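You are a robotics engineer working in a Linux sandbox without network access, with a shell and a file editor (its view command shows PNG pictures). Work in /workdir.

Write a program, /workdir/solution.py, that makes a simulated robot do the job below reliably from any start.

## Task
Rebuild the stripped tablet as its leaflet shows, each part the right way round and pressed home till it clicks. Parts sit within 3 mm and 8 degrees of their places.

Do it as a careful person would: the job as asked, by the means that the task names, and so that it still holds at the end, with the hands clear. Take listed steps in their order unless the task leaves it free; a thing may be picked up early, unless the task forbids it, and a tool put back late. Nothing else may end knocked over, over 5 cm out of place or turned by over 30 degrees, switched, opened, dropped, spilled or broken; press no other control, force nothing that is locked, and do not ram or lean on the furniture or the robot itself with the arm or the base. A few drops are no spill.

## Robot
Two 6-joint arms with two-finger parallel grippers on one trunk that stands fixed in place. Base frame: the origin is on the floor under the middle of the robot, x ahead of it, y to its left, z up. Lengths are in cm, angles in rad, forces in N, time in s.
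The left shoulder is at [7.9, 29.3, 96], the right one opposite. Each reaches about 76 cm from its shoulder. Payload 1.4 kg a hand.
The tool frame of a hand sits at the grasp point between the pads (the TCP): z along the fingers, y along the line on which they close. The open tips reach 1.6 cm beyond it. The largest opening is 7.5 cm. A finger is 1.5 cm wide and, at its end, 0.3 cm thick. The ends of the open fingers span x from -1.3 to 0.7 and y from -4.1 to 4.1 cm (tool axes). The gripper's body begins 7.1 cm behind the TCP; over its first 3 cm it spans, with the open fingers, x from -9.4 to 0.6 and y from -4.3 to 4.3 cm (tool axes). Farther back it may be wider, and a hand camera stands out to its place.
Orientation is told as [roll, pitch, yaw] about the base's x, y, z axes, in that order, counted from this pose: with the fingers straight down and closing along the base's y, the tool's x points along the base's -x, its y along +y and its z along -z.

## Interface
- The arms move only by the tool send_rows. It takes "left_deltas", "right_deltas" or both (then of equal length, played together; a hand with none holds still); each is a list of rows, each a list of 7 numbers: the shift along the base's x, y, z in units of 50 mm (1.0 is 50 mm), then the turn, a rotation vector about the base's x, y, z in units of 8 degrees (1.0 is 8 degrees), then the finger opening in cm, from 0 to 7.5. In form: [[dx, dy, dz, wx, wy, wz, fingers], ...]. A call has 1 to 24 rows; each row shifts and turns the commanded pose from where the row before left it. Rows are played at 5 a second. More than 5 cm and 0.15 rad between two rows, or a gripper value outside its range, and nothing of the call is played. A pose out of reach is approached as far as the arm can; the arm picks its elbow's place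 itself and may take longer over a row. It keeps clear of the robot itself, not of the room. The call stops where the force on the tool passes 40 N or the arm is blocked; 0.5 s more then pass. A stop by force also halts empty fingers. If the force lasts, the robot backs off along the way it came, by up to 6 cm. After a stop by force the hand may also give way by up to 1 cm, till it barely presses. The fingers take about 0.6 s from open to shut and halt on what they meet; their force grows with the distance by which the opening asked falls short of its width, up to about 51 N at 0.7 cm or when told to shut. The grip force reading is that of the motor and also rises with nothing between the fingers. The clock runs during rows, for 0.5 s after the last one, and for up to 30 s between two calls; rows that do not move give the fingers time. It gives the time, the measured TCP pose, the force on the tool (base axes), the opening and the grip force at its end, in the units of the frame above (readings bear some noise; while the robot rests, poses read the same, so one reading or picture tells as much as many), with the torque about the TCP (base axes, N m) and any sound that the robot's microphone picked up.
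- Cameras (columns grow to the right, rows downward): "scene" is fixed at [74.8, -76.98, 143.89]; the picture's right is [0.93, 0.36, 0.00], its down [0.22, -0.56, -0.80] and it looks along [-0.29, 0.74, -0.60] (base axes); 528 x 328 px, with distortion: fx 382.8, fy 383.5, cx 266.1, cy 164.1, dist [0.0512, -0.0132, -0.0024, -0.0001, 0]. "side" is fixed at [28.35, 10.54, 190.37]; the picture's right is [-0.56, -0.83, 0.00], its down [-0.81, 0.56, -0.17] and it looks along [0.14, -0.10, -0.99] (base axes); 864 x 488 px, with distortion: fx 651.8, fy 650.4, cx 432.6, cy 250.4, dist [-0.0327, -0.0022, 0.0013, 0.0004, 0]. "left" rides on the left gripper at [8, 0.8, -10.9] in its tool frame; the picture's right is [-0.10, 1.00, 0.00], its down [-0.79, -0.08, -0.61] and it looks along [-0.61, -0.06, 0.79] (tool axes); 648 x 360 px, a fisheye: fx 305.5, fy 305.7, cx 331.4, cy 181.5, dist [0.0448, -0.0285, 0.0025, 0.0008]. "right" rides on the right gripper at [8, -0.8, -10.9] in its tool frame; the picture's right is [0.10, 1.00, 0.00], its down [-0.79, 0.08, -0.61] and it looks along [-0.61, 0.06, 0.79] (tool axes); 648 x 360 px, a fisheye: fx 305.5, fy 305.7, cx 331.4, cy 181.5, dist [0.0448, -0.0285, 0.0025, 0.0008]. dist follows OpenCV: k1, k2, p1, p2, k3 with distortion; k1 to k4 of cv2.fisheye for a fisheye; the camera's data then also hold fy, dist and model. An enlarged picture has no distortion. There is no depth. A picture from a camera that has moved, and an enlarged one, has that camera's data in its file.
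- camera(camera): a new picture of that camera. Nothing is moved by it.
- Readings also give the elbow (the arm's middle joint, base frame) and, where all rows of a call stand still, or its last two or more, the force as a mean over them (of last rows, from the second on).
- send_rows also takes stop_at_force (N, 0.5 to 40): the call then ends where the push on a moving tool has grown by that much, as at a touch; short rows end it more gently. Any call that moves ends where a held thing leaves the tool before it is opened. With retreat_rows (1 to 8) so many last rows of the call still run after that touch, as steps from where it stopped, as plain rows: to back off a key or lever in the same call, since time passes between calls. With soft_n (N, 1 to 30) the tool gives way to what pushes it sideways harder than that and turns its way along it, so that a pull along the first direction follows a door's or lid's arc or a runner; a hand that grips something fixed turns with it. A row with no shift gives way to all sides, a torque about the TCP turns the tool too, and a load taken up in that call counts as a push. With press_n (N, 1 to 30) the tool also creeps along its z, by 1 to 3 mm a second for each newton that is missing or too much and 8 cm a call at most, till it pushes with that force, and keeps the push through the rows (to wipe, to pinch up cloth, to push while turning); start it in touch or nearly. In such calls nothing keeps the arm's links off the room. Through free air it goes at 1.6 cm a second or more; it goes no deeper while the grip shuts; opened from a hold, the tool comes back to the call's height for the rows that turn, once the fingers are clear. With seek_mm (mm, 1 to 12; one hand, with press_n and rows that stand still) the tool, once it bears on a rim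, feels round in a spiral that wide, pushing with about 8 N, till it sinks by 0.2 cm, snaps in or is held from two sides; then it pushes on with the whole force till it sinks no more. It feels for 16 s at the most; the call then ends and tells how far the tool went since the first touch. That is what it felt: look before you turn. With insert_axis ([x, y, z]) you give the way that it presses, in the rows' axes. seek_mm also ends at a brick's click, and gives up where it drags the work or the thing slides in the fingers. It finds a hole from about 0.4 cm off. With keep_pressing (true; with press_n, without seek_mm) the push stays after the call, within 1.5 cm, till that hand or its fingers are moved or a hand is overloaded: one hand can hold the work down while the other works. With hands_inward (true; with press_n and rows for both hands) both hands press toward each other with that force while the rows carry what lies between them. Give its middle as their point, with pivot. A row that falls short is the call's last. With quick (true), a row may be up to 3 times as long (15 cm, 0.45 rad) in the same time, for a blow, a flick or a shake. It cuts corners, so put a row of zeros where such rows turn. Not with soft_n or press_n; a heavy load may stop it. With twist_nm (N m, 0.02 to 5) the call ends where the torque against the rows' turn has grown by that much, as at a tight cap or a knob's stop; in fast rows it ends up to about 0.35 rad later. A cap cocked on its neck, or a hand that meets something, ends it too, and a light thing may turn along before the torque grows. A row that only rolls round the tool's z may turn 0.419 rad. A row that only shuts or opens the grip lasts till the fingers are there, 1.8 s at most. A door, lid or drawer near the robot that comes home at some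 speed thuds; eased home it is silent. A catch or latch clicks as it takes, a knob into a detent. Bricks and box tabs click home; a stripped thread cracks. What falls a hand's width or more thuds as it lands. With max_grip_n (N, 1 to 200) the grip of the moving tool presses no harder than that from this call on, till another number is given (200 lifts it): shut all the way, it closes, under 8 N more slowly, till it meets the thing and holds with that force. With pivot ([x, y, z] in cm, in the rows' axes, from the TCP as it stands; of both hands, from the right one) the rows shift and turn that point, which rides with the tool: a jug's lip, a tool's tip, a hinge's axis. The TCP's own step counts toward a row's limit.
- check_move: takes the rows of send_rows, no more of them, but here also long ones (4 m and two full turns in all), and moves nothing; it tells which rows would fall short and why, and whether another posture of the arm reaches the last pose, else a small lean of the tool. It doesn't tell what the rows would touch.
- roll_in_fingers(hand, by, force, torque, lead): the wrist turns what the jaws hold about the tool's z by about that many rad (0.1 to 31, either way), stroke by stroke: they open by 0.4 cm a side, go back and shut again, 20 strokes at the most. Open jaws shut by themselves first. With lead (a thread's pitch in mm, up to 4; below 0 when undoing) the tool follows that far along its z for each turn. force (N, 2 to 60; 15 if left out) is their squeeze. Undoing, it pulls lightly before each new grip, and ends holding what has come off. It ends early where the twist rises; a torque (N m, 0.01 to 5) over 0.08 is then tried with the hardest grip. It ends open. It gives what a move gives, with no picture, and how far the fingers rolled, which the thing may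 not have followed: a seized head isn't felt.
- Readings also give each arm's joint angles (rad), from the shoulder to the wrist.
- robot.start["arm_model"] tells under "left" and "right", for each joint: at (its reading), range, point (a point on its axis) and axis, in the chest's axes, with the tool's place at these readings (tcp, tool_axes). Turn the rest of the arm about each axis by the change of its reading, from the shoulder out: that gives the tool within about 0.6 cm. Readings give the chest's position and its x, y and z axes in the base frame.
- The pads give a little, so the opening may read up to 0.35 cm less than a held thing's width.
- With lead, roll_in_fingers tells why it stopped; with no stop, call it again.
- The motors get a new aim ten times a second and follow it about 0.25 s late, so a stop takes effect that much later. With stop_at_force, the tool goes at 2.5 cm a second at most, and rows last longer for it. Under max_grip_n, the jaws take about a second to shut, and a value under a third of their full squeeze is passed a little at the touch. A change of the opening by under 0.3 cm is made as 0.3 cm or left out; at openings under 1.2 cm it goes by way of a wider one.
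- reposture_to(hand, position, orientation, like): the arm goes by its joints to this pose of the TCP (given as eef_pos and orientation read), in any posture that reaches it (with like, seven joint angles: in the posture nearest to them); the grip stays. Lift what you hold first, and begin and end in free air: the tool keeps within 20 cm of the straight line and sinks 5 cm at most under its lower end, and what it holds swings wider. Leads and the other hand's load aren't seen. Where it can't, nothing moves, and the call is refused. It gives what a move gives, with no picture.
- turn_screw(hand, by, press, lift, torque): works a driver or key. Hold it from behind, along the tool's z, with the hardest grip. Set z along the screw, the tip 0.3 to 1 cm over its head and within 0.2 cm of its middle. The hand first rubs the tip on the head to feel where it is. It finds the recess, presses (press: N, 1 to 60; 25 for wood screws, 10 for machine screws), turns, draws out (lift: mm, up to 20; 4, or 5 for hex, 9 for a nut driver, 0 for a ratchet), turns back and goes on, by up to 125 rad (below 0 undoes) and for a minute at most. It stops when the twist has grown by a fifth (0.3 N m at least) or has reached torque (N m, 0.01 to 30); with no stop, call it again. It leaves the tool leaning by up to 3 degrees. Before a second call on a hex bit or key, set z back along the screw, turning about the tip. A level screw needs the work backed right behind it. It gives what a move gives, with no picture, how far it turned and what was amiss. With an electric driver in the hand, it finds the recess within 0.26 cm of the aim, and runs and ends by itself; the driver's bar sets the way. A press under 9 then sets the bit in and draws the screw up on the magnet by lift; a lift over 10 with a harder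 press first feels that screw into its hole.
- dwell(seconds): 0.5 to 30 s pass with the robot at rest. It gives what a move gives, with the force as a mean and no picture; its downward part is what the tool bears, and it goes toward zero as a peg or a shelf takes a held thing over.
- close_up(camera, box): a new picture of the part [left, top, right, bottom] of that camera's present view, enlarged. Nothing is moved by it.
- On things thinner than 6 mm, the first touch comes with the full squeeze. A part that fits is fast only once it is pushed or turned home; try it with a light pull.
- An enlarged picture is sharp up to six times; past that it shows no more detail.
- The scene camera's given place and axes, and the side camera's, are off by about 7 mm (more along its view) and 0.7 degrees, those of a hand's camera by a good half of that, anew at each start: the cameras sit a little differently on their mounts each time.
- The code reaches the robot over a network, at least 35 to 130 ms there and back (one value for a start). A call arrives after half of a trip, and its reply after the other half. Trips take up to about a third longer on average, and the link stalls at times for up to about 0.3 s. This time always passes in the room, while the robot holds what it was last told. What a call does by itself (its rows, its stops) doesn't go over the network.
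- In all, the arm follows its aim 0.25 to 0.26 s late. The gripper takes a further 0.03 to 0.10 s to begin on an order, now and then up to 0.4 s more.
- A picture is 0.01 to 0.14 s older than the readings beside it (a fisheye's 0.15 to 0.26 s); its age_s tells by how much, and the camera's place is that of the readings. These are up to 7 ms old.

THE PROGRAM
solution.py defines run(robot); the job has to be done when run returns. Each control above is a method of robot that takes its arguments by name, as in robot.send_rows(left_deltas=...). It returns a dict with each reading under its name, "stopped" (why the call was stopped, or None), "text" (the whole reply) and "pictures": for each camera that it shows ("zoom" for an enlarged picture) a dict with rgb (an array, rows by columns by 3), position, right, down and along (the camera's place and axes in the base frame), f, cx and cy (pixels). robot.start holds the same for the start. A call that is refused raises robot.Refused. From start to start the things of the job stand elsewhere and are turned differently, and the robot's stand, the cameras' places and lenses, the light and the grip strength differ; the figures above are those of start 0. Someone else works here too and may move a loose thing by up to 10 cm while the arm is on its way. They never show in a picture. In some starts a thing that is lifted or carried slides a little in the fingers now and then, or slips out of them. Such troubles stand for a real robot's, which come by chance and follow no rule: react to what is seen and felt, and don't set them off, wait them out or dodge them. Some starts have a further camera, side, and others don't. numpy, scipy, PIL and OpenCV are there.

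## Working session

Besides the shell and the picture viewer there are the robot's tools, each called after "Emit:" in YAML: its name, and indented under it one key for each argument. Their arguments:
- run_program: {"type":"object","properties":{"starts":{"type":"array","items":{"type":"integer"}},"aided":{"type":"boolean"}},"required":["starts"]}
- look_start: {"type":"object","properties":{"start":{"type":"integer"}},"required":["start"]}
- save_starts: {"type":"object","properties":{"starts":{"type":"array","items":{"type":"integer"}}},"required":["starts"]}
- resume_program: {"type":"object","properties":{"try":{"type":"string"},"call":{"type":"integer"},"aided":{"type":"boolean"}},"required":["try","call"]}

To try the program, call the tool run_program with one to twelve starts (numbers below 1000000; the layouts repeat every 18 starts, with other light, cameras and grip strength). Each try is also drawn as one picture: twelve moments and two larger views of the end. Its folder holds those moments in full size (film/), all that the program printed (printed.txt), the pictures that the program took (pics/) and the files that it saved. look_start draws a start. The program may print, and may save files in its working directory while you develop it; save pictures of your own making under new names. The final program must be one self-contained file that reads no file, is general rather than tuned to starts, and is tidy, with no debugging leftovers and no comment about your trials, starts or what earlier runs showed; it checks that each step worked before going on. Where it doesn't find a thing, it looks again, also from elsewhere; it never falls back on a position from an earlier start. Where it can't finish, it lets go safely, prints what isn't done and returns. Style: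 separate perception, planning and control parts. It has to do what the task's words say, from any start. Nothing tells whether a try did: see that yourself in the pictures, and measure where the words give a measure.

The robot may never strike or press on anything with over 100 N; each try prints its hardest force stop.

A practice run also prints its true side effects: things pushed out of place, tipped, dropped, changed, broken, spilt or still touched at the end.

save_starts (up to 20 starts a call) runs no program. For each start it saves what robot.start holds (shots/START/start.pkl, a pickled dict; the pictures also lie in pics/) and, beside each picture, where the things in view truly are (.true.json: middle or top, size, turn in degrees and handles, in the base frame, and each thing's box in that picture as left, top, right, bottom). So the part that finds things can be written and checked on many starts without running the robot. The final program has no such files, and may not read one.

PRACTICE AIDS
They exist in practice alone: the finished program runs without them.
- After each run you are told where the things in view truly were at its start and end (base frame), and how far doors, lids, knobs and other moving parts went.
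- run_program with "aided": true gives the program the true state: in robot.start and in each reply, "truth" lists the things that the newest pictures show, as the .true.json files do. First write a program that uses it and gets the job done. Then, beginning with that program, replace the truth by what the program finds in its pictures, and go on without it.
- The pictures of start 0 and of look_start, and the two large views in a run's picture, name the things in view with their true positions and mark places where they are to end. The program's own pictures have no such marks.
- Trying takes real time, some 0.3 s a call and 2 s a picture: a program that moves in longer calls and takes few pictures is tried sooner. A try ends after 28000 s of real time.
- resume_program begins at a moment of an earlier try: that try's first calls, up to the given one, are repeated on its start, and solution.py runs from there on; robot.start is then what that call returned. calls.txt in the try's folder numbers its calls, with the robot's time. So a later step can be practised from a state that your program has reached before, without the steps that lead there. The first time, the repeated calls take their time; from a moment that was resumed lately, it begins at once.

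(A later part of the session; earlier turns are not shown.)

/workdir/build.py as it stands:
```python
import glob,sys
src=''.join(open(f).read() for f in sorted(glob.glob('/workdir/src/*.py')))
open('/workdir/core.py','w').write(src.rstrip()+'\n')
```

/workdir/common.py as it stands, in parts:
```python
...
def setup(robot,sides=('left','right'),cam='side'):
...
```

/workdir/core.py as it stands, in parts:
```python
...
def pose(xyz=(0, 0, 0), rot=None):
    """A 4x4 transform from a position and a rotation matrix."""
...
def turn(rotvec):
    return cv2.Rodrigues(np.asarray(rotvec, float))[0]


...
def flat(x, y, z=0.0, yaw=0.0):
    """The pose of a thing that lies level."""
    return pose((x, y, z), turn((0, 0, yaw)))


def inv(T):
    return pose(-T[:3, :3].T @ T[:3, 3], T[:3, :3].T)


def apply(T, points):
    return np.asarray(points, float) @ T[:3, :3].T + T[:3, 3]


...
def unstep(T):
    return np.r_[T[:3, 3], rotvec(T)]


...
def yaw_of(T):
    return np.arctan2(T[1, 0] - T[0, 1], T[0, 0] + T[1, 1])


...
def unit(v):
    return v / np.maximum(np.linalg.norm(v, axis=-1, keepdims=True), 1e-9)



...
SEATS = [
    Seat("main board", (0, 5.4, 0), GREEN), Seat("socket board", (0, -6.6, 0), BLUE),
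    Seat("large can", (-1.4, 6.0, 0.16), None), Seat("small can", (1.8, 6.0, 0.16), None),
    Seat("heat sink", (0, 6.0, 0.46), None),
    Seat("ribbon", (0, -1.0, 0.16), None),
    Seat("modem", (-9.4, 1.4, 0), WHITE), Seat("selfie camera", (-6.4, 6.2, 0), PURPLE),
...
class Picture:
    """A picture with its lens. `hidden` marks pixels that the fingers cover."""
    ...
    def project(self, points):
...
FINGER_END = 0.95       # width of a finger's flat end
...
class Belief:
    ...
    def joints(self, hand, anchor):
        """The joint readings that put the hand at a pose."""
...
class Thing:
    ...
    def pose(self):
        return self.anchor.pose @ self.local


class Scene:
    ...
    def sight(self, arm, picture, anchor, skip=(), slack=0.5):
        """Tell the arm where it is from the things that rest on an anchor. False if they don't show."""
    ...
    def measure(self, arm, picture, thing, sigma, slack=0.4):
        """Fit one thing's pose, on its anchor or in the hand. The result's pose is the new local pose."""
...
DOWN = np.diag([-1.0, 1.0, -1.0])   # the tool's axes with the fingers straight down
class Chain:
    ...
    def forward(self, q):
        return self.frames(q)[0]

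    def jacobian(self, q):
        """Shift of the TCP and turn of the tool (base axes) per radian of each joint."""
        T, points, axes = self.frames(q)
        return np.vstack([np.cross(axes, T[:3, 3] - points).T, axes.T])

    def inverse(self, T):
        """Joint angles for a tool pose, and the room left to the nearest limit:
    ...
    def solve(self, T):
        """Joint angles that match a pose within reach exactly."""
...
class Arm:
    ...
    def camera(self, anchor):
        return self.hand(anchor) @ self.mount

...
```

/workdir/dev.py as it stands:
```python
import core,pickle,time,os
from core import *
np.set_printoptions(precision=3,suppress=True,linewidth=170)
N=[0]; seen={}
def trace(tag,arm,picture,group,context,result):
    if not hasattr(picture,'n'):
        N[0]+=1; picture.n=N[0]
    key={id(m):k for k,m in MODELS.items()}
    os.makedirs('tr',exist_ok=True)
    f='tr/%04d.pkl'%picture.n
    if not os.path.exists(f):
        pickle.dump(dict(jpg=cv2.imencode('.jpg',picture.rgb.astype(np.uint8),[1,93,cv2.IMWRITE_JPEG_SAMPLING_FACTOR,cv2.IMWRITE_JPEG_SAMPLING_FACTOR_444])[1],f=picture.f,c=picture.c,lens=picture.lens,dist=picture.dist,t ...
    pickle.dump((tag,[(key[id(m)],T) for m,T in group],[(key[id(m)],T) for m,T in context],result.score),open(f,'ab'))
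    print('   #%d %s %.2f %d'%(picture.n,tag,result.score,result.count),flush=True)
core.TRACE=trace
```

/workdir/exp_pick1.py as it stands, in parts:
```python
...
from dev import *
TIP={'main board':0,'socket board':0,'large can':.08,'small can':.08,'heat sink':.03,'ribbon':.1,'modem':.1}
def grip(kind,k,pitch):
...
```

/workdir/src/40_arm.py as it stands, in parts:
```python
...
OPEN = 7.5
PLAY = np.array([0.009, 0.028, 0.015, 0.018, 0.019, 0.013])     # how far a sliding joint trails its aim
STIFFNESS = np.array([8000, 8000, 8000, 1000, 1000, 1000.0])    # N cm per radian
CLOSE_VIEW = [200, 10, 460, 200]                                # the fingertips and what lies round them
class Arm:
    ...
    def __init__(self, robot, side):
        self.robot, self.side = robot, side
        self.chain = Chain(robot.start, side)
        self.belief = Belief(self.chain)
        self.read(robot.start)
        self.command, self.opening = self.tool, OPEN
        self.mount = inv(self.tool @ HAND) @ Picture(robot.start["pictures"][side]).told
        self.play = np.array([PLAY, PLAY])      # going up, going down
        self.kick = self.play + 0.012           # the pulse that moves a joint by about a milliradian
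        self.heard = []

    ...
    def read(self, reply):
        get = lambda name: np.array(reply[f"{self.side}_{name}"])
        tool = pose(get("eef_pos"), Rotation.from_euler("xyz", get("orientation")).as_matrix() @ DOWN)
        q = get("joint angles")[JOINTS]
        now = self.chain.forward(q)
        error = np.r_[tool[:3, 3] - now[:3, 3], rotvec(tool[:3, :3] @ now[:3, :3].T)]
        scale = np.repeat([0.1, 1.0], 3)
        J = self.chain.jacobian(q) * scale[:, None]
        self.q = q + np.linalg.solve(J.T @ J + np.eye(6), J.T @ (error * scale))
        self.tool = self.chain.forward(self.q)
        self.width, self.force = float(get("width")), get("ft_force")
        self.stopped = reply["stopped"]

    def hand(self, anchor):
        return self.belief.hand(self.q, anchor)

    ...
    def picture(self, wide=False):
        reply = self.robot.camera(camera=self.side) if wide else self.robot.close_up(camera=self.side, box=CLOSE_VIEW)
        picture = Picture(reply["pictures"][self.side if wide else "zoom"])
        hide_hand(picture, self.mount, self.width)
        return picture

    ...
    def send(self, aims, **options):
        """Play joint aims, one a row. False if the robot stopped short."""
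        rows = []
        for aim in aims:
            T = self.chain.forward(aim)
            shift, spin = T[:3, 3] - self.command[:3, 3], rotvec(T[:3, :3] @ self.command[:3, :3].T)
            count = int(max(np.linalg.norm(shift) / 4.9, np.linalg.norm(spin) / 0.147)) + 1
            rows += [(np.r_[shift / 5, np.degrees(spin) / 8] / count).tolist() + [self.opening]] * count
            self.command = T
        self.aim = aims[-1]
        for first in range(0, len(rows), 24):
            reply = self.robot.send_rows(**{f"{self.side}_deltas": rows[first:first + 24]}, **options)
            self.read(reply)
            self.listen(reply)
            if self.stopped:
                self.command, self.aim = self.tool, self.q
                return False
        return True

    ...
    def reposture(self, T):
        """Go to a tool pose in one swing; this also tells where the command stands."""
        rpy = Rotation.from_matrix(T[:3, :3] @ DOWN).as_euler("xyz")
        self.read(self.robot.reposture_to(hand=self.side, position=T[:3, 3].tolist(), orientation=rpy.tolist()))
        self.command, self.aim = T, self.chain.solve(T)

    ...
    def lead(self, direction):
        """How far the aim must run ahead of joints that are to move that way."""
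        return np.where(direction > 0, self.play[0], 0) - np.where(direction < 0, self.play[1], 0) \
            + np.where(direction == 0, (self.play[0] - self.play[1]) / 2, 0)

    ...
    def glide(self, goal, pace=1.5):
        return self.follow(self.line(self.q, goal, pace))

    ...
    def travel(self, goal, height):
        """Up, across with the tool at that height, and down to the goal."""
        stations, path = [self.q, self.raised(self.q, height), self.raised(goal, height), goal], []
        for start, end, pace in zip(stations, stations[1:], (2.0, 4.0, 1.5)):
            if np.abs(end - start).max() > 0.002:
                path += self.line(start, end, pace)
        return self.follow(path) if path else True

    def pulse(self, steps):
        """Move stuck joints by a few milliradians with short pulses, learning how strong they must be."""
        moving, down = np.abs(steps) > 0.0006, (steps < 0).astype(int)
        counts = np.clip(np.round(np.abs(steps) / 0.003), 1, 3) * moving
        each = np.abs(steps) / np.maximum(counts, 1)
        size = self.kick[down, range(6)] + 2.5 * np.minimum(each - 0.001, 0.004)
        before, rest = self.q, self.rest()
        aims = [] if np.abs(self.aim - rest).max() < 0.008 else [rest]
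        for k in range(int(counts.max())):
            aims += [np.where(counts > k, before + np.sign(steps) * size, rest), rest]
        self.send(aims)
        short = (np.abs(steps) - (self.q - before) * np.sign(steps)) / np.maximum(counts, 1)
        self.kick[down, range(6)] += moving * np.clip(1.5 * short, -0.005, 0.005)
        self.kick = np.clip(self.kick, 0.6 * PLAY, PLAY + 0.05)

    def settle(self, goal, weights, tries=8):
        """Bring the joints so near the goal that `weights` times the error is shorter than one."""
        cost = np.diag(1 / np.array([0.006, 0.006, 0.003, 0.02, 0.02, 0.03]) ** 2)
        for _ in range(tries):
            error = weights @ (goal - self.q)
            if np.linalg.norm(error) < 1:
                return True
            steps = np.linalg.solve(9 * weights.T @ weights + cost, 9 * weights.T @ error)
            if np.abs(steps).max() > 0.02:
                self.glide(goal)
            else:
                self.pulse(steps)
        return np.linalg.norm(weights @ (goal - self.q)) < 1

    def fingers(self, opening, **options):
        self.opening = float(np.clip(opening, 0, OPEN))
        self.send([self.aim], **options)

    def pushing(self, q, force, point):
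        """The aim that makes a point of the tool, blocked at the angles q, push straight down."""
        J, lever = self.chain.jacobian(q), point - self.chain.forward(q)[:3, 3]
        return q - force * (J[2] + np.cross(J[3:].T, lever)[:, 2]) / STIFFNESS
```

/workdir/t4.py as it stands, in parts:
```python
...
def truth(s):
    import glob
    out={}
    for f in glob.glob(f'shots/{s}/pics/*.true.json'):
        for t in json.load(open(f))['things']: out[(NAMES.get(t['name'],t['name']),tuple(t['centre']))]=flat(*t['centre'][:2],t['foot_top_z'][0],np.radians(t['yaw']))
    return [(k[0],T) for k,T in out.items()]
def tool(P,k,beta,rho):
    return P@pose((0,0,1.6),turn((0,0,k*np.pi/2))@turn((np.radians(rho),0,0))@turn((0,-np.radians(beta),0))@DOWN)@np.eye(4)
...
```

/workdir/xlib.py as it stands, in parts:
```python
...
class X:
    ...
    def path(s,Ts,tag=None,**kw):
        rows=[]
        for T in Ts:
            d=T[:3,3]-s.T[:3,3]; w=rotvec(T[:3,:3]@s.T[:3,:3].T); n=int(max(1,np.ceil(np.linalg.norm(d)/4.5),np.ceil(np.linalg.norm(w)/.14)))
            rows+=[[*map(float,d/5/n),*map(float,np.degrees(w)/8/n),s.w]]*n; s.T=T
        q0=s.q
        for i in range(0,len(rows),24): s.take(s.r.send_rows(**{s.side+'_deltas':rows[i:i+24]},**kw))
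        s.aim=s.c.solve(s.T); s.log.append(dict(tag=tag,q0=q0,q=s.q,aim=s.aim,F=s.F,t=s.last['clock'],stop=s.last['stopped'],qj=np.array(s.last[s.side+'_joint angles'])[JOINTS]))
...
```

View /workdir/v/a.png

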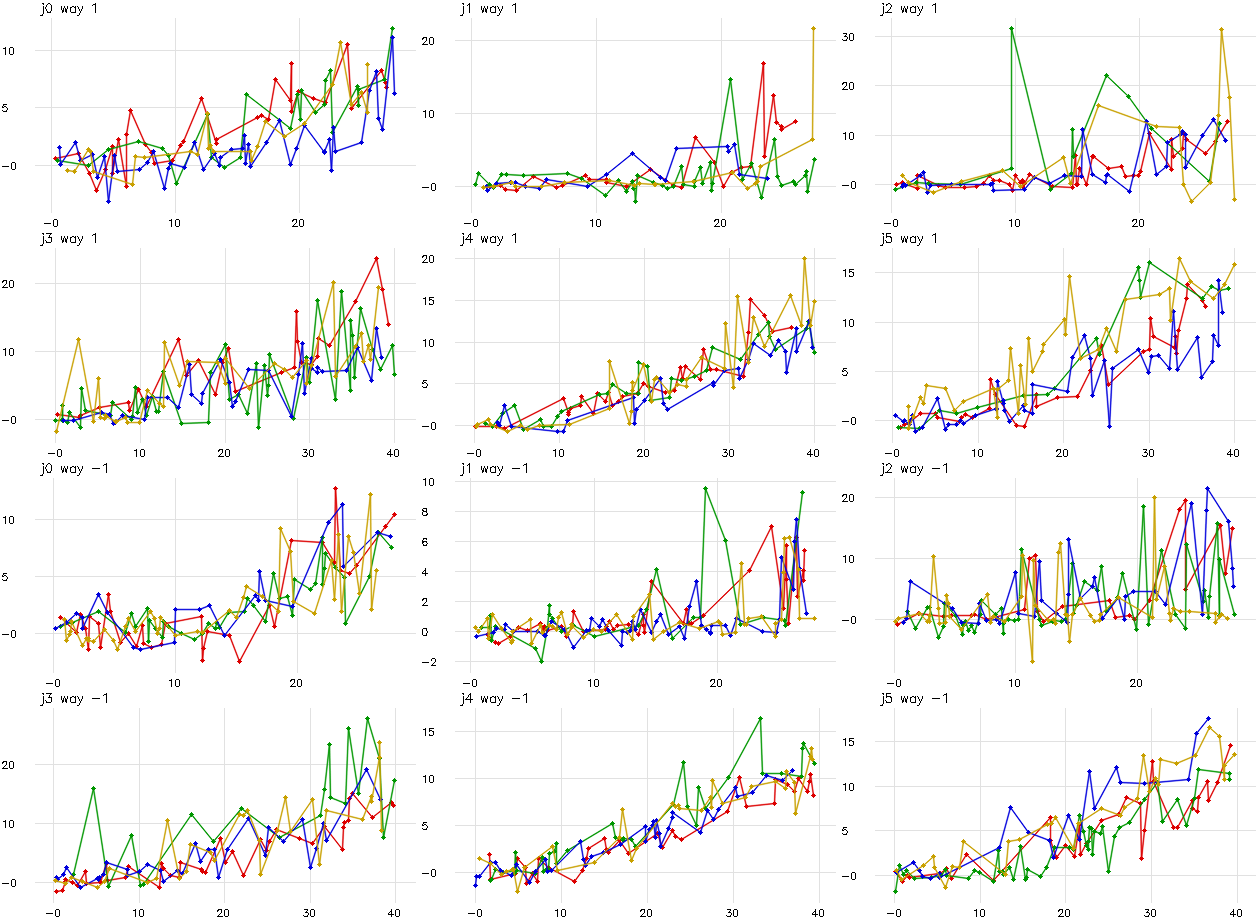

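```bash
cd /workdir; python - <<'E'
s=open('src/40_arm.py').read()
a=s.index('    def pulse(self'); b=s.index('    def fingers(')
s=s[:a]+'''    def pulse(self, steps):
        """Move stuck wrist joints by a few milliradians with short pulses."""
        way, rest = np.sign(steps) * (np.abs(steps) > 0.0008), self.rest()
        count = int(np.clip(np.ceil(np.abs(steps).max() / 0.008), 1, 3))
        aim = self.q + self.lead(way) + way * (0.007 + 2.8 * np.abs(steps) / count)
        return self.send([aim, rest] * count)

    def correct(self, goal, weights):
        """One step that shortens `weights` times the joints' error: by the wrist alone if that will do."""
        error, steps = weights @ (goal - self.q), np.zeros(6)
        wrist = weights[:, 3:]
        steps[3:] = np.linalg.solve(wrist.T @ wrist + 100 * np.eye(3), wrist.T @ error)
        if np.linalg.norm(error - weights @ steps) < 0.8 and np.abs(steps).max() < 0.025:
            return self.pulse(steps)
        return self.glide(goal)

    def lever(self, point):
        """Shift of a point that rides with the tool, per radian of each joint."""
        J = self.chain.jacobian(self.q)
        return J[:3] + np.cross(J[3:].T, point - self.tool[:3, 3]).T

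    def sink(self, depth):
        """Lower the tool by the shoulder alone, while friction holds the other joints."""
        start, run = self.rest(), np.zeros(6)
        start[1] = self.q[1] + self.play[int(depth < 0), 1] * np.sign(depth)
        run[1] = -depth / self.chain.jacobian(self.q)[2, 1]
        count = int(abs(depth) / 0.35) + 2
        return self.send([start + run * min(1, k / count) for k in range(1, count + 2)])

    def ramp(self, aim, count):
        start = self.aim
        return self.send([start + (aim - start) * min(1, k / count) for k in range(1, count + 2)])

    def recover(self):
        """After a stop the command is lost: draw back and set it anew."""
        rows = [[0, 0, 0.25, 0, 0, 0, self.opening]] * 4
        self.read(self.robot.send_rows(**{f"{self.side}_deltas": rows}))
        self.reposture(flat(0, 0, 1) @ self.tool)

'''+s[b:]
s=s.replace('''        self.kick = self.play + 0.012           # the pulse that moves a joint by about a milliradian
''','')
s=s.replace('''        self.q = q + np.linalg.solve(J.T @ J + np.eye(6), J.T @ (error * scale))
''','''        q = q + np.linalg.solve(J.T @ J + np.eye(6), J.T @ (error * scale))
        self.q = q if self.q is None else np.clip(self.q, q - BACKLASH, q + BACKLASH)
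''').replace('''        self.read(robot.start)
''','''        self.q = None
        self.read(robot.start)
''').replace('''STIFFNESS =''','''BACKLASH = np.array([0.0027, 0, 0, 0, 0, 0])                    # how far a link may stay behind its motor
STIFFNESS =''').replace('0.009, 0.028, 0.015, 0.018, 0.019, 0.013','0.010, 0.028, 0.015, 0.019, 0.019, 0.014')
s=s.replace('''                self.command, self.aim = self.tool, self.q
                return False''','''                self.recover()
                return False''').replace('''            if self.stopped:
''','''            if self.stopped:
                print("STOP", self.stopped)
''')
a=s.index('    def pushing(')
s=s[:a]+'''    def pushing(self, force, point):
        """The aim that makes a blocked point of the tool push with a force."""
        aim = self.rest() + force @ self.lever(point) / STIFFNESS
        aim[1] += self.play[:, 1].mean()
        return aim
'''
open('src/40_arm.py','w').write(s)
E
python build.py
cat >> dev.py <<'E'
class Spy:
    """counts calls, keeps last truth"""
    def __init__(s,robot): s.r=robot; s.n=0; s.truth=robot.start.get('truth'); s.start=robot.start; s.Refused=robot.Refused; s.clock=0
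    def __getattr__(s,name):
        f=getattr(s.r,name)
        def g(**k):
            r=f(**k); s.n+=1; s.truth=r.get('truth') or s.truth; s.clock=r.get('clock',0); s.last=r; return r
        return g
E
cat > solution.py <<'E'
import sys; sys.path.insert(0,'/workdir')
from common import *
TIP={'main board':-.03,'socket board':-.03,'large can':.1,'small can':.12,'heat sink':.03,'ribbon':.15,'modem':.05}
def grip(kind,k,pitch,h=None):
    R=turn((0,0,k*np.pi/2)); back=-np.interp(np.degrees(pitch),[-20,0,10,20,35],[-.85,-.5,-.4,-.25,-.08])
    return pose(R@[-back,0,(TIP.get(kind,.25) if h is None else h)+FINGER_END*max(0,np.sin(-pitch))],R@turn((0,-pitch,0))@DOWN)
def up(T,h): return flat(0,0,h)@T
def weights(arm,point,sx,sy,sz,tilt,yaw,slide=False):
    J=arm.chain.jacobian(arm.q); P=arm.lever(point)
    if slide: P=P-np.outer(np.r_[P[:2,1]/P[2,1],0],P[2])
    y=unit(arm.tool[:3,1]*[1,1,0]); x=np.cross(y,[0,0,1])
    return np.vstack([x@P/sx,y@P/sy,P[2]/sz,J[3]/tilt,J[4]/tilt,J[5]/yaw])
def run(robot):
    robot=Spy(robot); S,arms,A=setup(robot); sh=A['shell']
    def true(kind,near):
        c=[t for t in robot.truth if kind.split()[-1] in t['name']]
        if not c: return ''
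        t=min(c,key=lambda t:np.linalg.norm(np.array(t['centre'][:2])-near[:2,3])); return '%s %s y%s t%s'%(t['centre'][:2],t['foot_top_z'],t['yaw'],t['tilt'])
    def report(a,tag):
        print(tag,'w %.2f'%a.width,'F',a.force,'lag',a.aim-a.q,a.heard,'t=%.0f n=%d'%(robot.clock,robot.n),flush=True); a.heard=[]
    def align(a,look,target,W,tries,hover=None):
        for i in range(tries+1):
            look(); T,an=target(); q=a.belief.joints(T,an)
            if hover: q[1]+=hover/a.chain.jacobian(q)[2,1]
            Wt=W(); e=Wt@(q-a.q); print('  e',e.round(1))
            if np.linalg.norm(e)<1.2 or i==tries: return
            a.correct(q,Wt)
    def do(side,si,k,pitch,offset=(0,0),spots=((0,0),)):
        a=arms[side]; seat=SEATS[si]; t=[t for t in S.things if t.kind==seat.kind and t.anchor is not sh][0]; an=t.anchor; top=t.model.size[2]
        G=grip(t.kind,k,np.radians(pitch)); size=t.model.size[1-k%2]; a.opening=min(7.5,size+2); print('=====',t.kind,side,k,pitch,offset)
        def look():
            p=a.picture(); S.sight(a,p,an,[t]); r=S.measure(a,p,t,(.5,.5,.002,.001,.001,.1))
            if r.score>.5: t.local=r.pose
        a.travel(a.belief.joints(up(t.pose@G,3),an),82); look()
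        a.glide(a.belief.joints(up(t.pose@G,top+.6),an))
        align(a,look,lambda:(up(t.pose@G,top+.6),an),lambda:weights(a,t.pose[:3,3],.4,.3,.4,.03,.04),3)
        a.glide(a.belief.joints(t.pose@G,an))
        align(a,look,lambda:(t.pose@G,an),lambda:weights(a,t.pose[:3,3],.15,.15,.07,.02,.02),5)
        a.fingers(0,max_grip_n=20); a.send([a.rest()]); report(a,'closed')
        p=a.picture(); S.sight(a,p,an,[t]); r=S.measure(a,p,t,(.3,.3,.01,.005,.005,.1)); t.local=r.pose
        t.local=inv(a.hand(an))@t.pose; t.holder=a; print('in hand',unstep(G@t.local),true(t.kind,a.tool))
        home=sh.pose@flat(*seat.at); goal=home@flat(*offset)
        a.travel(a.belief.joints(up(goal,2.5)@inv(t.local),sh),81); t.anchor=sh
        def look():
            p=a.picture(); S.sight(a,p,sh); r=S.measure(a,p,t,(.1,.1,.02,.02,.02,.05),.2)
            if r.score>.4: t.local=r.pose
        look(); print('in hand',unstep(G@t.local)); a.glide(a.belief.joints(up(goal,.55)@inv(t.local),sh)); rad=t.model.radius
        align(a,look,lambda:(up(goal,.09)@inv(t.local),sh),lambda:weights(a,goal[:3,3],.05,.05,.25,min(.03,.1/rad),min(.025,.04/rad),True),7,.45)
        h=(inv(goal)@a.hand(sh)@t.local)[2,3]; a.sink(h+.5); report(a,'touch'); look(); print('   at',unstep(inv(home)@a.hand(sh)@t.local),true(t.kind,home))
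        a.send([a.rest()]); a.fingers(size+.5); t.local=inv(sh.pose)@a.hand(sh)@t.local; t.holder=None; report(a,'open')
        a.glide(a.belief.joints(up(a.hand(sh),top+1.2),sh)); a.fingers(0)
        def look(tag='   lies'):
            p=a.picture(); S.sight(a,p,sh,[t]); t.local=flat(*t.local[:2,3],seat.at[2],yaw_of(t.local)); r=S.measure(a,p,t,(.3,.3,.1,.04,.04,.1)); print(tag,unstep(inv(flat(*seat.at))@r.pose),true(t.kind,home))
            if r.score>.4: t.local=r.pose
        for spot in spots:
            top=max([b.z1 for b in t.model.blocks if cv2.pointPolygonTest(b.outline.astype(np.float32),spot,False)>0])
            P=home@flat(*spot)@grip(t.kind,k,np.radians(pitch),top); point=(home@flat(*spot,top))[:3,3]
            if len(spots)>1: a.glide(a.belief.joints(up(P,1.2),sh))
            align(a,look,lambda:(P,sh),lambda:weights(a,point,.2,.2,.6,.05,.1,True),3,.7)
            a.sink(a.hand(sh)[2,3]-P[2,3]+.4); report(a,'touch'); q0=a.q
            aims=[a.pushing(np.array([0,0,-F]),point) for F in range(0,40)]
            for F in (5,8,11,14,17,20,23,26,29,32):
                if not a.ramp(aims[F],2): break
                print('F',F,'read',a.force,'dz %.3f'%(a.tool[2,3]-a.chain.forward(q0)[2,3]),'lag1 %.3f'%(a.aim-a.q)[1],'cart %.1f'%np.linalg.norm(a.command[:3,3]-a.tool[:3,3]),a.heard)
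                if F==8: look('   under 8')
                if a.heard: break
            a.heard=[]; a.ramp(a.rest(),3); a.glide(a.belief.joints(up(P,1.5),sh)); look('FINAL')
    park=lambda s,sg: arms[s].travel(arms[s].chain.solve(pose((30,35*sg,90),DOWN)),84)
    do('right',0,2,20); do('right',1,1,0); do('right',2,1,0); do('right',3,1,0); do('right',4,2,0); do('right',5,1,0,spots=((0.,5.),(0.,-5.))); park('right',-1)
    do('left',7,1,-10); do('left',13,1,0)
E
```

```text
(no output)
```

Emit:
run_program:
  starts: [10]
  aided: true

```text
start 10: the program ran to its end; ended at 545 s after 513 calls; force stops 0; side effects: none; picture: runs/013_start10/film.png
truly, at the start (base frame, cm): tablet main board middle [34.0, -19.3, 75.6], turned -82.0 degrees; tablet socket board middle [35.4, -29.0, 75.7], turned -82.0 degrees; large shield can middle [27.1, -16.8, 75.5], turned -82.0 degrees; small shield can middle [27.8, -22.0, 75.5], turned -82.0 degrees; copper heat sink middle [28.8, -28.6, 75.5], turned -82.0 degrees; tablet ribbon middle [46.3, -32.1, 75.6], turned -82.0 degrees; rear camera middle [23.2, 46.9, 75.8], turned -89.0 degrees; selfie camera middle [23.3, 42.7, 75.7], turned -89.0 degrees; modem middle [29.8, -35.4, 75.6], turned -82.0 degrees; headphone socket middle [23.3, 38.3, 75.7], turned -89.0 degrees; vibration motor middle [36.3, -34.8, 75.6], turned -82.0 degrees; antenna middle [23.4, 33.1, 75.7], turned -89.0 degrees; antenna middle [29.1, 34.8, 75.7], turned -89.0 degrees; tablet speaker middle [29.0, 45.2, 75.8], turned -89.0 degrees; tablet speaker middle [29.1, 40.2, 75.8], turned -89.0 degrees; tablet battery middle [54.2, 4.8, 74.5], turned -64.0 degrees
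truly, at the end (base frame, cm): tablet main board middle [43.8, 9.3, 74.7], turned -89.0 degrees; tablet socket board middle [31.8, 9.1, 74.8], turned -89.0 degrees; large shield can middle [39.7, 8.8, 74.7], turned -104.0 degrees; small shield can middle [27.8, -21.9, 75.5], turned -82.0 degrees; copper heat sink middle [42.1, 5.5, 75.0], turned -97.0 degrees; tablet ribbon middle [35.7, 8.5, 75.0], turned -75.0 degrees; rear camera middle [23.2, 46.9, 75.8], turned -89.0 degrees; selfie camera middle [44.1, 15.8, 74.9], turned -95.0 degrees; modem middle [29.8, -35.4, 75.6], turned -82.0 degrees; headphone socket middle [23.3, 38.3, 75.7], turned -89.0 degrees; vibration motor middle [36.3, -34.7, 75.6], turned -82.0 degrees; antenna middle [23.4, 33.1, 75.7], turned -89.0 degrees; antenna middle [29.1, 34.8, 75.7], turned -89.0 degrees; tablet speaker middle [33.2, 18.3, 74.9], turned -88.0 degrees; tablet speaker middle [29.1, 40.2, 75.8], turned -89.0 degrees; tablet battery middle [54.2, 4.8, 74.5], turned -64.0 degrees
e speaker 0.93 247
in hand [ 0.025  0.039  0.153 -0.001 -0.004 -0.011] [29.0, 45.3] [75.4, 76.1] y-89.0 t0
   #175 sight 0.77 1199
   #175 measure speaker 0.96 238
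in hand [ 0.025  0.039  0.152 -0.005 -0.005 -0.012]
   #176 sight 0.85 792
   #176 measure speaker 0.94 250
  e [10.8  1.2 -0.1 -0.  -0.8 -0.1]
   #177 sight 0.86 800
   #177 measure speaker 0.93 247
  e [ 3.2  0.3  0.4  0.  -0.4 -0.1]
   #178 sight 0.86 829
   #178 measure speaker 0.93 248
  e [-0.5  1.6  0.5  0.1 -0.2 -0.1]
   #179 sight 0.87 816
   #179 measure speaker 0.93 247
  e [ 3.4  0.2  0.3  0.  -0.4 -0.1]
   #180 sight 0.85 822
   #180 measure speaker 0.92 244
  e [ 0.6  1.3  0.4  0.1 -0.3 -0.1]
   #181 sight 0.85 816
   #181 measure speaker 0.94 249
  e [ 0.5  1.4  0.4  0.1 -0.3 -0.1]
   #182 sight 0.85 821
   #182 measure speaker 0.95 253
  e [ 0.6  1.4  0.3  0.1 -0.3 -0.1]
   #183 sight 0.84 810
   #183 measure speaker 0.94 250
  e [ 0.5  1.5  0.3  0.1 -0.3 -0.1]
touch w 1.93 F [-0.5  0.7  5.5] lag [-0.002  0.04   0.    -0.018 -0.003 -0.008] [] t=524 n=492
   #184 sight 0.84 729
   #184 measure speaker 0.97 258
   at [ 0.032 -0.032  0.175 -0.003 -0.006  0.002] [33.2, 18.3] [74.7, 75.4] y-89.0 t0
open w 2.53 F [-0.5  0.3 -0.3] lag [-0.002 -0.004 -0.005 -0.012 -0.002 -0.008] [] t=526 n=495
   #185 sight 0.74 1005
   #185 measure speaker 0.91 143
   lies [0.017 0.028 0.138 0.011 0.007 0.008] [33.2, 18.3] [74.7, 75.4] y-88.0 t0
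  e [ 6.9 -2.2 -1.9 -0.3 -0.5 -0.2]
   #186 sight 0.75 927
   #186 measure speaker 0.86 147
   lies [0.017 0.025 0.146 0.009 0.005 0.007] [33.2, 18.3] [74.7, 75.4] y-88.0 t0
  e [ 0.8 -0.2 -0.3 -0.2 -0.1 -0.1]
touch w 0.00 F [-1.1  0.7  6.6] lag [-0.002  0.042 -0.006 -0.013 -0.    -0.01 ] [] t=533 n=501
F 5 read [0.4 0.3 6.4] dz -0.012 lag1 0.037 cart 1.3 []
F 8 read [0.  0.1 8.4] dz -0.021 lag1 0.048 cart 1.7 []
   #187 sight 0.81 782
   #187 measure speaker 0.97 96
   under 8 [ 0.014 -0.06   0.127 -0.046  0.007  0.009] [33.2, 18.3] [74.7, 75.4] y-88.0 t0
F 11 read [-1.  -0.1 12.8] dz -0.045 lag1 0.057 cart 2.2 []
F 14 read [-0.8  0.3 15.3] dz -0.063 lag1 0.068 cart 2.6 []
F 17 read [-0.2  0.1 18.5] dz -0.081 lag1 0.078 cart 3.1 []
F 20 read [ 0.1  0.3 22. ] dz -0.090 lag1 0.088 cart 3.5 []
F 23 read [ 0.   1.6 24.9] dz -0.112 lag1 0.098 cart 4.0 []
F 26 read [-1.1 -0.4 28.1] dz -0.232 lag1 0.105 cart 4.3 ['heard: snap']
   #188 sight 0.78 902
   #188 measure speaker 0.97 109
FINAL [ 0.001 -0.023  0.055 -0.034  0.     0.007] [33.2, 18.3] [74.6, 75.3] y-88.0 t0
```

```bash
cd /workdir; grep -v '^   #' runs/013_start10/printed.txt | cut -c1-150 | head -150
```

```text
left mount [ 0.313 -0.008 -0.506]
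right mount [-0.096 -0.035  0.154]
===== main board right 2 20 (0, 0)
  e [ 0.1 -1.5  0.9  0.3 -0.6 -0.2]
  e [-0.2  0.6 -0.3 -0.   0.2 -0.1]
  e [-0.1 -1.5  1.6  0.1 -0.3 -0.1]
  e [-0.1 -1.1  1.6  0.1 -0.2 -0.1]
  e [-0.1 -1.   1.5  0.1 -0.2 -0.1]
  e [-0.1 -0.9  1.4  0.1 -0.2 -0.1]
  e [-0.1 -0.9  1.4  0.1 -0.2 -0. ]
  e [-0.1 -0.9  1.3  0.1 -0.1 -0. ]
closed w 3.92 F [-0.8  0.  -0.4] lag [ 0.001 -0.001 -0.005  0.004  0.002  0.002] [] t=44 n=36
in hand [ 0.017 -0.013  0.09  -0.003  0.001  0.002] [33.9, -19.3] [75.4, 75.7] y-82.0 t0
in hand [ 0.045 -0.008  0.117 -0.005  0.001  0.001]
  e [ 9.3 -1.9 -0.1  1.  -0.4  0.1]
  e [-1.7  0.5 -0.7 -0.2 -0.3  0.3]
  e [-1.1  0.5 -2.5 -0.3 -0.1 -0.1]
  e [-2.   1.5  0.3 -0.1 -0.2 -0.1]
  e [-0.9  3.2  0.4 -0.   0.1  0.1]
  e [ 3.8 -3.9  0.5  0.6 -0.7 -0.2]
  e [ 0.6 -0.1  0.3  0.2 -0.4  0. ]
touch w 3.92 F [-0.7  0.   0.6] lag [ 0.001  0.039 -0.005  0.004  0.001  0.   ] [] t=62 n=55
   at [ 0.    -0.038  0.261 -0.005  0.    -0.002] [44.0, 8.0] [74.7, 75.1] y-90.0 t0
open w 4.51 F [-0.4  0.4 -0.3] lag [ 0.001  0.    -0.003 -0.002 -0.     0.001] [] t=64 n=58
   lies [ 0.    -0.016  0.226 -0.006  0.003 -0.007] [44.0, 8.0] [74.7, 75.0] y-90.0 t0
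  e [ 2.3 -3.6 -1.1  0.3 -0.4  0. ]
   lies [ 0.003 -0.016  0.217 -0.005  0.    -0.007] [44.0, 8.0] [74.7, 75.0] y-90.0 t0
  e [-0.4 -0.1 -1.  -0.1  0.1 -0. ]
touch w 0.04 F [-1.  -0.8  1.5] lag [ 0.001  0.037 -0.005  0.003  0.     0.   ] [] t=73 n=64
F 5 read [1.3 0.7 7.6] dz -0.082 lag1 0.058 cart 3.9 []
F 8 read [ 0.3 -1.3  9. ] dz -0.169 lag1 0.076 cart 5.4 []
   under 8 [ 0.003 -0.012  0.206 -0.007 -0.    -0.007] [44.0, 8.0] [74.7, 75.0] y-90.0 t0
F 11 read [ 0.5  0.9 12.2] dz -0.269 lag1 0.094 cart 6.9 []
F 14 read [ 0.8  0.6 15.7] dz -0.319 lag1 0.113 cart 8.4 []
F 17 read [-2.4 -2.2 18.5] dz -0.440 lag1 0.128 cart 9.8 []
F 20 read [-0.3 -0.5 21.5] dz -0.569 lag1 0.147 cart 11.2 ['heard: snap']
FINAL [ 0.008  0.024  0.118 -0.007  0.003 -0.006] [44.0, 8.0] [74.6, 74.9] y-90.0 t0
===== socket board right 1 0 (0, 0)
  e [ 0.2 -0.2  0.4 -0.2 -0.   0.1]
  e [0.6 0.4 0.9 0.1 0.1 0.2]
  e [-1.4  0.7 -0.1  0.3 -0.3  0.3]
  e [ 0.3  0.5 -1.8  0.4  0.2  0.3]
  e [-2.2 -0.1 -1.2 -0.2  0.3 -0.2]
  e [ 2.1 -0.9  0.6 -0.4  0.2 -0.2]
  e [-1.6  0.  -0.1 -0.1 -0.1  0.1]
closed w 4.30 F [-0.6  0.3 -0.8] lag [ 0.    -0.006 -0.002  0.002  0.002  0.001] [] t=102 n=92
in hand [-0.002 -0.204  0.043  0.009  0.006  0.004] [35.4, -29.1] [75.4, 76.0] y-82.0 t0
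in hand [-0.003 -0.206  0.042  0.012  0.005  0.004]
  e [ 1.3  3.  -0.3  0.1 -0.  -0. ]
  e [-3.2 -2.8 -0.3 -0.3  0.1 -0.1]
  e [-0.4 -0.1 -0.3 -0.1  0.   0.1]
touch w 4.30 F [-1.9 -1.7  3.6] lag [-0.001  0.04  -0.005 -0.001  0.003 -0.   ] [] t=112 n=102
   at [ 0.009  0.001  0.187  0.002 -0.    -0.004] [32.1, 8.0] [74.7, 75.3] y-90.0 t1
open w 4.90 F [-0.2  0.2 -0.5] lag [-0.001 -0.003 -0.001 -0.     0.002  0.001] [] t=114 n=105
   lies [ 0.008 -0.003  0.173  0.01   0.002 -0.003] [32.1, 8.0] [74.7, 75.2] y-90.0 t0
  e [ 2.9  4.2 -2.7  0.3 -0.4  0.1]
   lies [ 0.01  -0.012  0.175  0.009  0.003 -0.003] [32.1, 8.0] [74.7, 75.2] y-90.0 t0
  e [-0.2  1.3  0.3  0.1 -0.1  0.1]
   lies [-0.05   0.014  0.114  0.013  0.006 -0.002] [32.1, 8.1] [74.7, 75.2] y-90.0 t0
  e [-0.5  0.5  0.3 -0.  -0.1  0.1]
touch w 0.00 F [ 0.9 -0.1  3.9] lag [-0.001  0.044 -0.005  0.001  0.003 -0.   ] [] t=124 n=113
F 5 read [0.6 0.  7.4] dz -0.155 lag1 0.053 cart 2.7 ['heard: snap']
FINAL [ 0.01  -0.04   0.107  0.001  0.002 -0.004] [32.1, 8.0] [74.6, 75.1] y-90.0 t0
===== large can right 1 0 (0, 0)
  e [ 0.6  0.8  0.4  0.6 -0.8 -0. ]
  e [-0.1  0.3  0.5  0.4 -0.6  0. ]
  e [ 2.7  1.3  0.5  0.4 -0.7 -0. ]
  e [-2.9 -0.1 -0.1 -0.1  0.7  0.1]
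  e [ 0.5  0.8 -0.2  0.3 -0.2 -0.2]
closed w 2.52 F [0.8 0.3 0.1] lag [-0.001 -0.007 -0.006  0.004  0.    -0.   ] [] t=144 n=131
in hand [-0.013  0.517 -0.045  0.022  0.004 -0.004] [27.1, -17.1] [75.4, 75.7] y-82.0 t0
in hand [-0.009  0.515 -0.049 -0.003  0.002 -0.002]
  e [-1.9  5.2  0.5  0.2  0.2  0.3]
  e [-0.7  4.9 -1.4  0.   0.5  0.1]
  e [-1.5  3.3 -0.6  0.   0.4  0.2]
  e [-1.4  3.6 -0.3  0.1  0.4  0.2]
  e [-1.2  1.8 -0.7 -0.1  0.4 -0. ]
  e [-1.3  1.5 -0.5 -0.1  0.3 -0. ]
  e [-3.  -2.6 -0.8 -0.3  0.3 -0. ]
  e [ 6.5  4.5  0.1  0.3 -0.4 -0.1]
touch w 2.50 F [2.8 1.  8.9] lag [-0.     0.116 -0.119  0.075  0.003 -0.   ] [] t=166 n=152
   at [ 2.983 -3.295 -0.163  0.024  0.013  0.012] [41.3, 6.4] [74.6, 75.1] y-90.0 t6
open w 3.10 F [ 0.2  0.1 -0.5] lag [-0.     0.01  -0.005  0.007  0.003 -0.001] [] t=168 n=155
   lies [ 3.14  -3.414 -0.097 -0.015 -0.012  0.024] [41.2, 6.3] [74.5, 75.1] y-89.0 t8
  e [ 8.   3.4 -1.   0.3 -1.  -0.1]
   lies [ 3.138 -3.426 -0.08  -0.003 -0.007  0.019] [41.2, 6.3] [74.6, 75.1] y-89.0 t7
  e [ 4.3  1.7  0.7  0.3 -0.7 -0. ]
   lies [ 3.136 -3.422 -0.087 -0.004 -0.01   0.017] [41.2, 6.3] [74.6, 75.1] y-89.0 t7
  e [ 4.3  1.8  0.7  0.3 -0.7 -0. ]
   lies [ 3.136 -3.423 -0.086 -0.005 -0.011  0.017] [41.2, 6.3] [74.6, 75.1] y-89.0 t7
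  e [ 4.2  1.7  0.7  0.3 -0.8 -0. ]
touch w 0.00 F [-1.4 -0.7  6.2] lag [-0.     0.089 -0.056  0.036  0.008  0.002] [] t=179 n=165
F 5 read [ 1.1  1.4 11.5] dz -0.081 lag1 0.096 cart 5.1 []
F 8 read [-0.4  0.2 13.6] dz -0.130 lag1 0.088 cart 6.4 []
   under 8 [ 3.139 -3.436 -0.103 -0.008 -0.006  0.022] [41.2, 6.3] [74.5, 75.1] y-89.0 t8
F 11 read [ 1.7  3.  18.2] dz -0.201 lag1 0.133 cart 7.7 []
F 14 read [ 0.2  0.6 18.9] dz -0.250 lag1 0.143 cart 9.0 []
F 17 read [ 1.4  1.7 23.4] dz -0.434 lag1 0.175 cart 10.1 []
F 20 read [ 1.4  2.4 26.2] dz -0.471 lag1 0.172 cart 11.3 []
STOP stopped in row 3 (right hand): the arm was blocked (hand on something outside); the commanded pose is now the measured one
FINAL [ 3.176 -3.49  -0.011  0.009  0.007  0.072] [41.2, 6.3] [74.5, 75.1] y-87.0 t8
===== small can right 1 0 (0, 0)
  e [ 2.   0.6  1.2  0.2 -1.  -0.1]
  e [-3.1  0.2 -1.4 -0.3  1.2 -0.3]
  e [ 0.2  0.2  0.9  0.3 -0.2  0. ]
  e [ 4.9  0.9  6.   0.7 -2.1 -0. ]
  e [-1.5  0.4 -3.3 -0.1  0.8  0.2]
  e [ 1.9  0.7  1.7  0.4 -0.9  0.1]
  e [ 1.1  0.6 -1.5 -0.1 -0.2  0.1]
  e [ 1.6  1.5  4.4  0.7 -0.6  0.1]
  e [-1.3  0.7 -1.5  0.1  0.5  0. ]
closed w 0.00 F [0.1 0.1 0.6] lag [ 0.001  0.003 -0.011  0.01   0.003  0.   ] [] t=218 n=201
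in hand [-0.026 -0.291 -0.179 -0.011  0.001 -0.01 ] [27.8, -22.0] [75.4, 75.7] y-82.0 t0
in hand [-0.026 -0.291 -0.179 -0.011  0.001 -0.01 ]
  e [19.2 18.2  0.1  0.8 -0.7 -0.1]
  e [13.  13.3  2.3  0.8 -1.   0. ]
  e [13.1 13.3  2.3  0.8 -0.9  0. ]
  e [12.6 13.   2.4  0.8 -1.   0. ]
  e [-5.6 -0.  -5.1 -0.6  1.   0.3]
  e [12.5 12.5  2.7  0.7 -1.1  0.4]
  e [14.3 14.7  3.1  0.9 -1.3 -0.6]
  e [-4.4  1.5 -1.  -0.1  0.6 -0.1]
touch w 0.00 F [-1.8 -1.4  6.4] lag [ 0.001  0.098 -0.084  0.045  0.006  0.002] [] t=242 n=222
   at [ 1.252 -1.254 -0.153  0.025  0.012  0.005] [41.2, 6.5] [74.5, 75.1] y-87.0 t8
open w 2.29 F [3.3 2.  4.4] lag [ 0.     0.038 -0.048  0.028  0.004  0.   ] [] t=244 n=225
   lies [ 1.38  -1.536 -0.016  0.016  0.003 -0.071] [41.0, 6.6] [74.5, 75.1] y-95.0 t7
  e [ 5.   4.6 -1.5  0.7  0.2 -0.1]
   lies [ 1.347 -1.557 -0.011  0.001  0.    -0.001] [41.0, 6.6] [74.5, 75.1] y-95.0 t7
  e [ 4.2  3.4  1.4  0.6 -0.7 -0. ]
   lies [ 1.433 -1.559 -0.013  0.003  0.001 -0.003] [41.0, 6.6] [74.5, 75.1] y-95.0 t7
  e [ 4.3  3.3  1.4  0.6 -0.6 -0. ]
   lies [ 1.373 -1.545 -0.01  -0.003  0.006 -0.076] [41.0, 6.6] [74.5, 75.1] y-94.0 t7
  e [ 3.9  3.2  1.4  0.6 -0.7 -0. ]
touch w 0.00 F [2.3 1.8 7.5] lag [ 0.001  0.071 -0.023  0.022  0.003  0.003] [] t=254 n=235
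F 5 read [-0.3 -0.5 10.9] dz -0.099 lag1 0.076 cart 4.9 []
F 8 read [ 1.3  1.  14.4] dz -0.149 lag1 0.121 cart 6.1 []
   under 8 [ 1.234 -1.563 -0.009  0.003  0.001  0.   ] [40.9, 6.6] [74.5, 75.1] y-93.0 t7
F 11 read [ 2.4  1.2 17.7] dz -0.191 lag1 0.149 cart 7.3 []
F 14 read [ 0.3 -0.2 20.4] dz -0.277 lag1 0.150 cart 8.5 []
F 17 read [ 0.6  0.6 22.9] dz -0.328 lag1 0.155 cart 9.7 []
F 20 read [ 3.3  2.2 26.3] dz -0.507 lag1 0.183 cart 10.7 []
F 23 read [ 3.4  1.9 29.1] dz -0.555 lag1 0.216 cart 11.9 []
STOP stopped in row 3 (right hand): the arm was blocked (hand on something outside); the commanded pose is now the measured one
FINAL [ 1.317 -1.557 -0.01   0.001  0.001 -0.004] [40.9, 6.6] [74.5, 75.0] y-92.0 t4
===== heat sink right 2 0 (0, 0)
  e [ 0.6 -3.3  1.7  0.4 -1.   0.1]
  e [-0.   1.3 -1.  -0.2  0.2  0. ]
  e [ 0.2 -2.6  1.   0.3 -0.8  0. ]
  e [ 0.5  2.3 -1.  -0.5  0.9  0. ]
  e [ 0.6 -3.   4.3  0.8 -0.9 -0.1]
```

```bash
cd /workdir; grep -v '^   #' runs/013_start10/printed.txt | cut -c1-150 | sed -n '151,$p' | grep -v '^  e' | grep -v 'lies' | head -90 | grep -n -A22 '== selfie'; grep -v '^   #' runs/013_start10/printed.txt | cut -c1-150 | grep -A8 '== ribbon'; grep -n '#1[0-9] \|#2[0-9] \|#3[0-9] ' runs/013_start10/printed.txt | grep measure | cut -d: -f2 | tr '\n' ';'
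```

```text
47:===== selfie camera left 1 -10 (0, 0)
48-closed w 1.00 F [-0.4  0.6 -0.4] lag [ 0.    -0.003 -0.003 -0.004 -0.004 -0.003] [] t=450 n=418
49-in hand [0.026 0.134 0.015 0.002 0.    0.002] [23.3, 42.7] [75.4, 76.0] y-89.0 t0
50-in hand [ 0.019  0.131  0.014 -0.003  0.     0.001]
51-touch w 1.00 F [-2.2  0.5  4.3] lag [-0.001  0.042 -0.005 -0.008 -0.003 -0.007] [] t=470 n=439
52-   at [-0.019 -0.386  0.176 -0.019  0.007 -0.003] [44.0, 15.8] [74.6, 75.3] y-89.0 t3
53-open w 1.60 F [-1.8  0.5  0.4] lag [-0.001  0.001 -0.003 -0.007 -0.002 -0.006] [] t=472 n=442
54-touch w 0.00 F [-0.8  0.8  1.7] lag [-0.001  0.034 -0.004 -0.01  -0.002 -0.006] [] t=480 n=450
55-F 5 read [-2.8  1.1  4.8] dz -0.073 lag1 0.048 cart 2.4 []
56-F 8 read [-3.   1.1  9.2] dz -0.162 lag1 0.062 cart 3.2 []
57-   under 8 [-0.042 -0.291  0.022 -0.032  0.003  0.028] [44.1, 15.8] [74.5, 75.3] y-89.0 t8
58-F 11 read [-1.3  0.6 12.6] dz -0.189 lag1 0.072 cart 4.2 []
59-F 14 read [-1.5  0.  15. ] dz -0.220 lag1 0.087 cart 5.1 []
60-F 17 read [-1.7  0.5 18.2] dz -0.262 lag1 0.100 cart 6.0 []
61-F 20 read [-1.2  0.3 21.4] dz -0.283 lag1 0.116 cart 6.9 []
62-F 23 read [ 0.7 -0.1 24.9] dz -0.311 lag1 0.127 cart 7.8 []
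63-F 26 read [-1.1 -0.5 26.2] dz -0.312 lag1 0.142 cart 8.7 []
64-F 29 read [-1.6 -0.2 30.9] dz -0.460 lag1 0.153 cart 9.4 []
65-F 32 read [-0.1 -1.  32.8] dz -0.712 lag1 0.163 cart 10.1 []
66-FINAL [-0.042 -0.291 -0.     0.     0.     0.028] [44.0, 15.8] [74.5, 75.3] y-89.0 t6
67-===== speaker left 1 0 (0, 0)
68-closed w 1.93 F [ 0.4 -1.2  0.6] lag [-0.001 -0.003 -0.006 -0.01  -0.008 -0.007] [] t=507 n=472
69-in hand [ 0.025  0.039  0.153 -0.001 -0.004 -0.011] [29.0, 45.3] [75.4, 76.1] y-89.0 t0
===== ribbon right 1 0 (0, 0)
  e [ 0.3 -0.2 -0.1 -0.  -0.   0. ]
  e [ 2.9 -0.8 11.  -1.3 -0.6  0.1]
  e [ 2.   0.8  4.3  0.3 -1.3 -0.2]
  e [ 2.4 -0.2  7.6 -1.3 -0.6  0.1]
  e [ 1.5  0.5  0.2  0.9 -0.8 -0.1]
  e [ 2.1 -1.5  5.  -0.1 -0.9 -0.1]
  e [ 1.  -1.3  5.8  0.8 -0.1 -0.1]
closed w 1.14 F [-0.2  0.3  0. ] lag [ 0.002  0.005 -0.012  0.011 -0.     0.002] [] t=358 n=333
   #10 measure main board 0.72 682;   #11 measure main board 0.72 685;   #12 measure main board 0.73 637;   #13 measure main board 0.72 626;   #14 measure main board 0.75 652;   #15 measure main board 0.74 635;   #16 measure main board 0.75 647;   #17 measure main board 0.74 641;   #18 measure main board 0.71 614;   #19 measure main board 0.75 644;   #20 measure main board 0.74 639;   #21 measure main board 0.75 650;   #22 measure main board 0.74 614;   #23 measure main board 0.73 597;   #24 measure main board 0.70 506;   #25 measure main board 0.74 557;   #26 measure socket board 0.87 192;   #27 measure socket board 0.92 183;   #28 measure socket board 0.87 174;   #29 measure socket board 0.85 170;   #30 measure socket board 0.86 173;   #31 measure socket board 0.86 173;   #32 measure socket board 0.91 182;   #33 measure socket board 0.85 171;   #34 measure socket board 0.82 137;   #35 measure socket board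 0.94 187;   #36 measure socket board 0.86 171;   #37 measure socket board 0.85 170;   #38 measure socket board 0.85 169;   #39 measure socket board 0.90 180;
```

```bash
cd /workdir; cat > solution.py <<'E'
import sys; sys.path.insert(0,'/workdir')
from common import *
def run(robot):
    robot=Spy(robot); S,arms,A=setup(robot,('left',)); sh=A['shell']; a=arms['left']; out=[]
    def shoot(tag,an,pts,size=54):
        r=robot.camera(camera='left')['pictures']['left']; p=Picture(r); z=a.picture(); S.sight(a,z,an); cam=a.camera(an)
        for P in pts:
            u,v=p.project(apply(inv(cam)@an.pose,P)); b=[int(u-size),int(v-size*.6),int(u+size),int(v+size*.6)]
            if b[0]<0 or b[1]<0 or b[2]>648 or b[3]>360: continue
            d=robot.close_up(camera='left',box=b)['pictures']['zoom']; q=Picture(d)
            out.append((tag,P,d,inv(an.pose)@cam@inv(p.told)@q.told))
    for i,(xy,k,pitch,pts) in enumerate((((-9,4),1,38,[(-9.4,1.4,0),(-9.2,5.6,0),(-6.4,6.2,0),(-11.7,5.9,0)]),((-2,3),1,38,[(-4,-1.2,0),(-4.6,3.4,0),(-1.2,3,0)]),((-9,-3),2,38,[(-9.2,-5,0),(-11.7,-2.1,0)]),((-9,3),2,38,[(-9.4,1.4,0),(-9.2,5.6,0)]))):
        T=sh.pose@flat(*xy,1.5)@pose((0,0,0),turn((0,0,k*np.pi/2))@turn((0,-np.radians(pitch),0))@DOWN)
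        print(a.chain.inverse(T@inv(HAND))[1])
        if a.chain.inverse(T@inv(HAND))[1]<.3: continue
        a.travel(a.belief.joints(up(T,2),sh),84); S.sight(a,a.picture(),sh); a.glide(a.belief.joints(T,sh)); shoot(i,sh,pts)
    pickle.dump(out,open('out.pkl','wb'))
def up(T,h): return flat(0,0,h)@T
E
```

```text
(no output)
```

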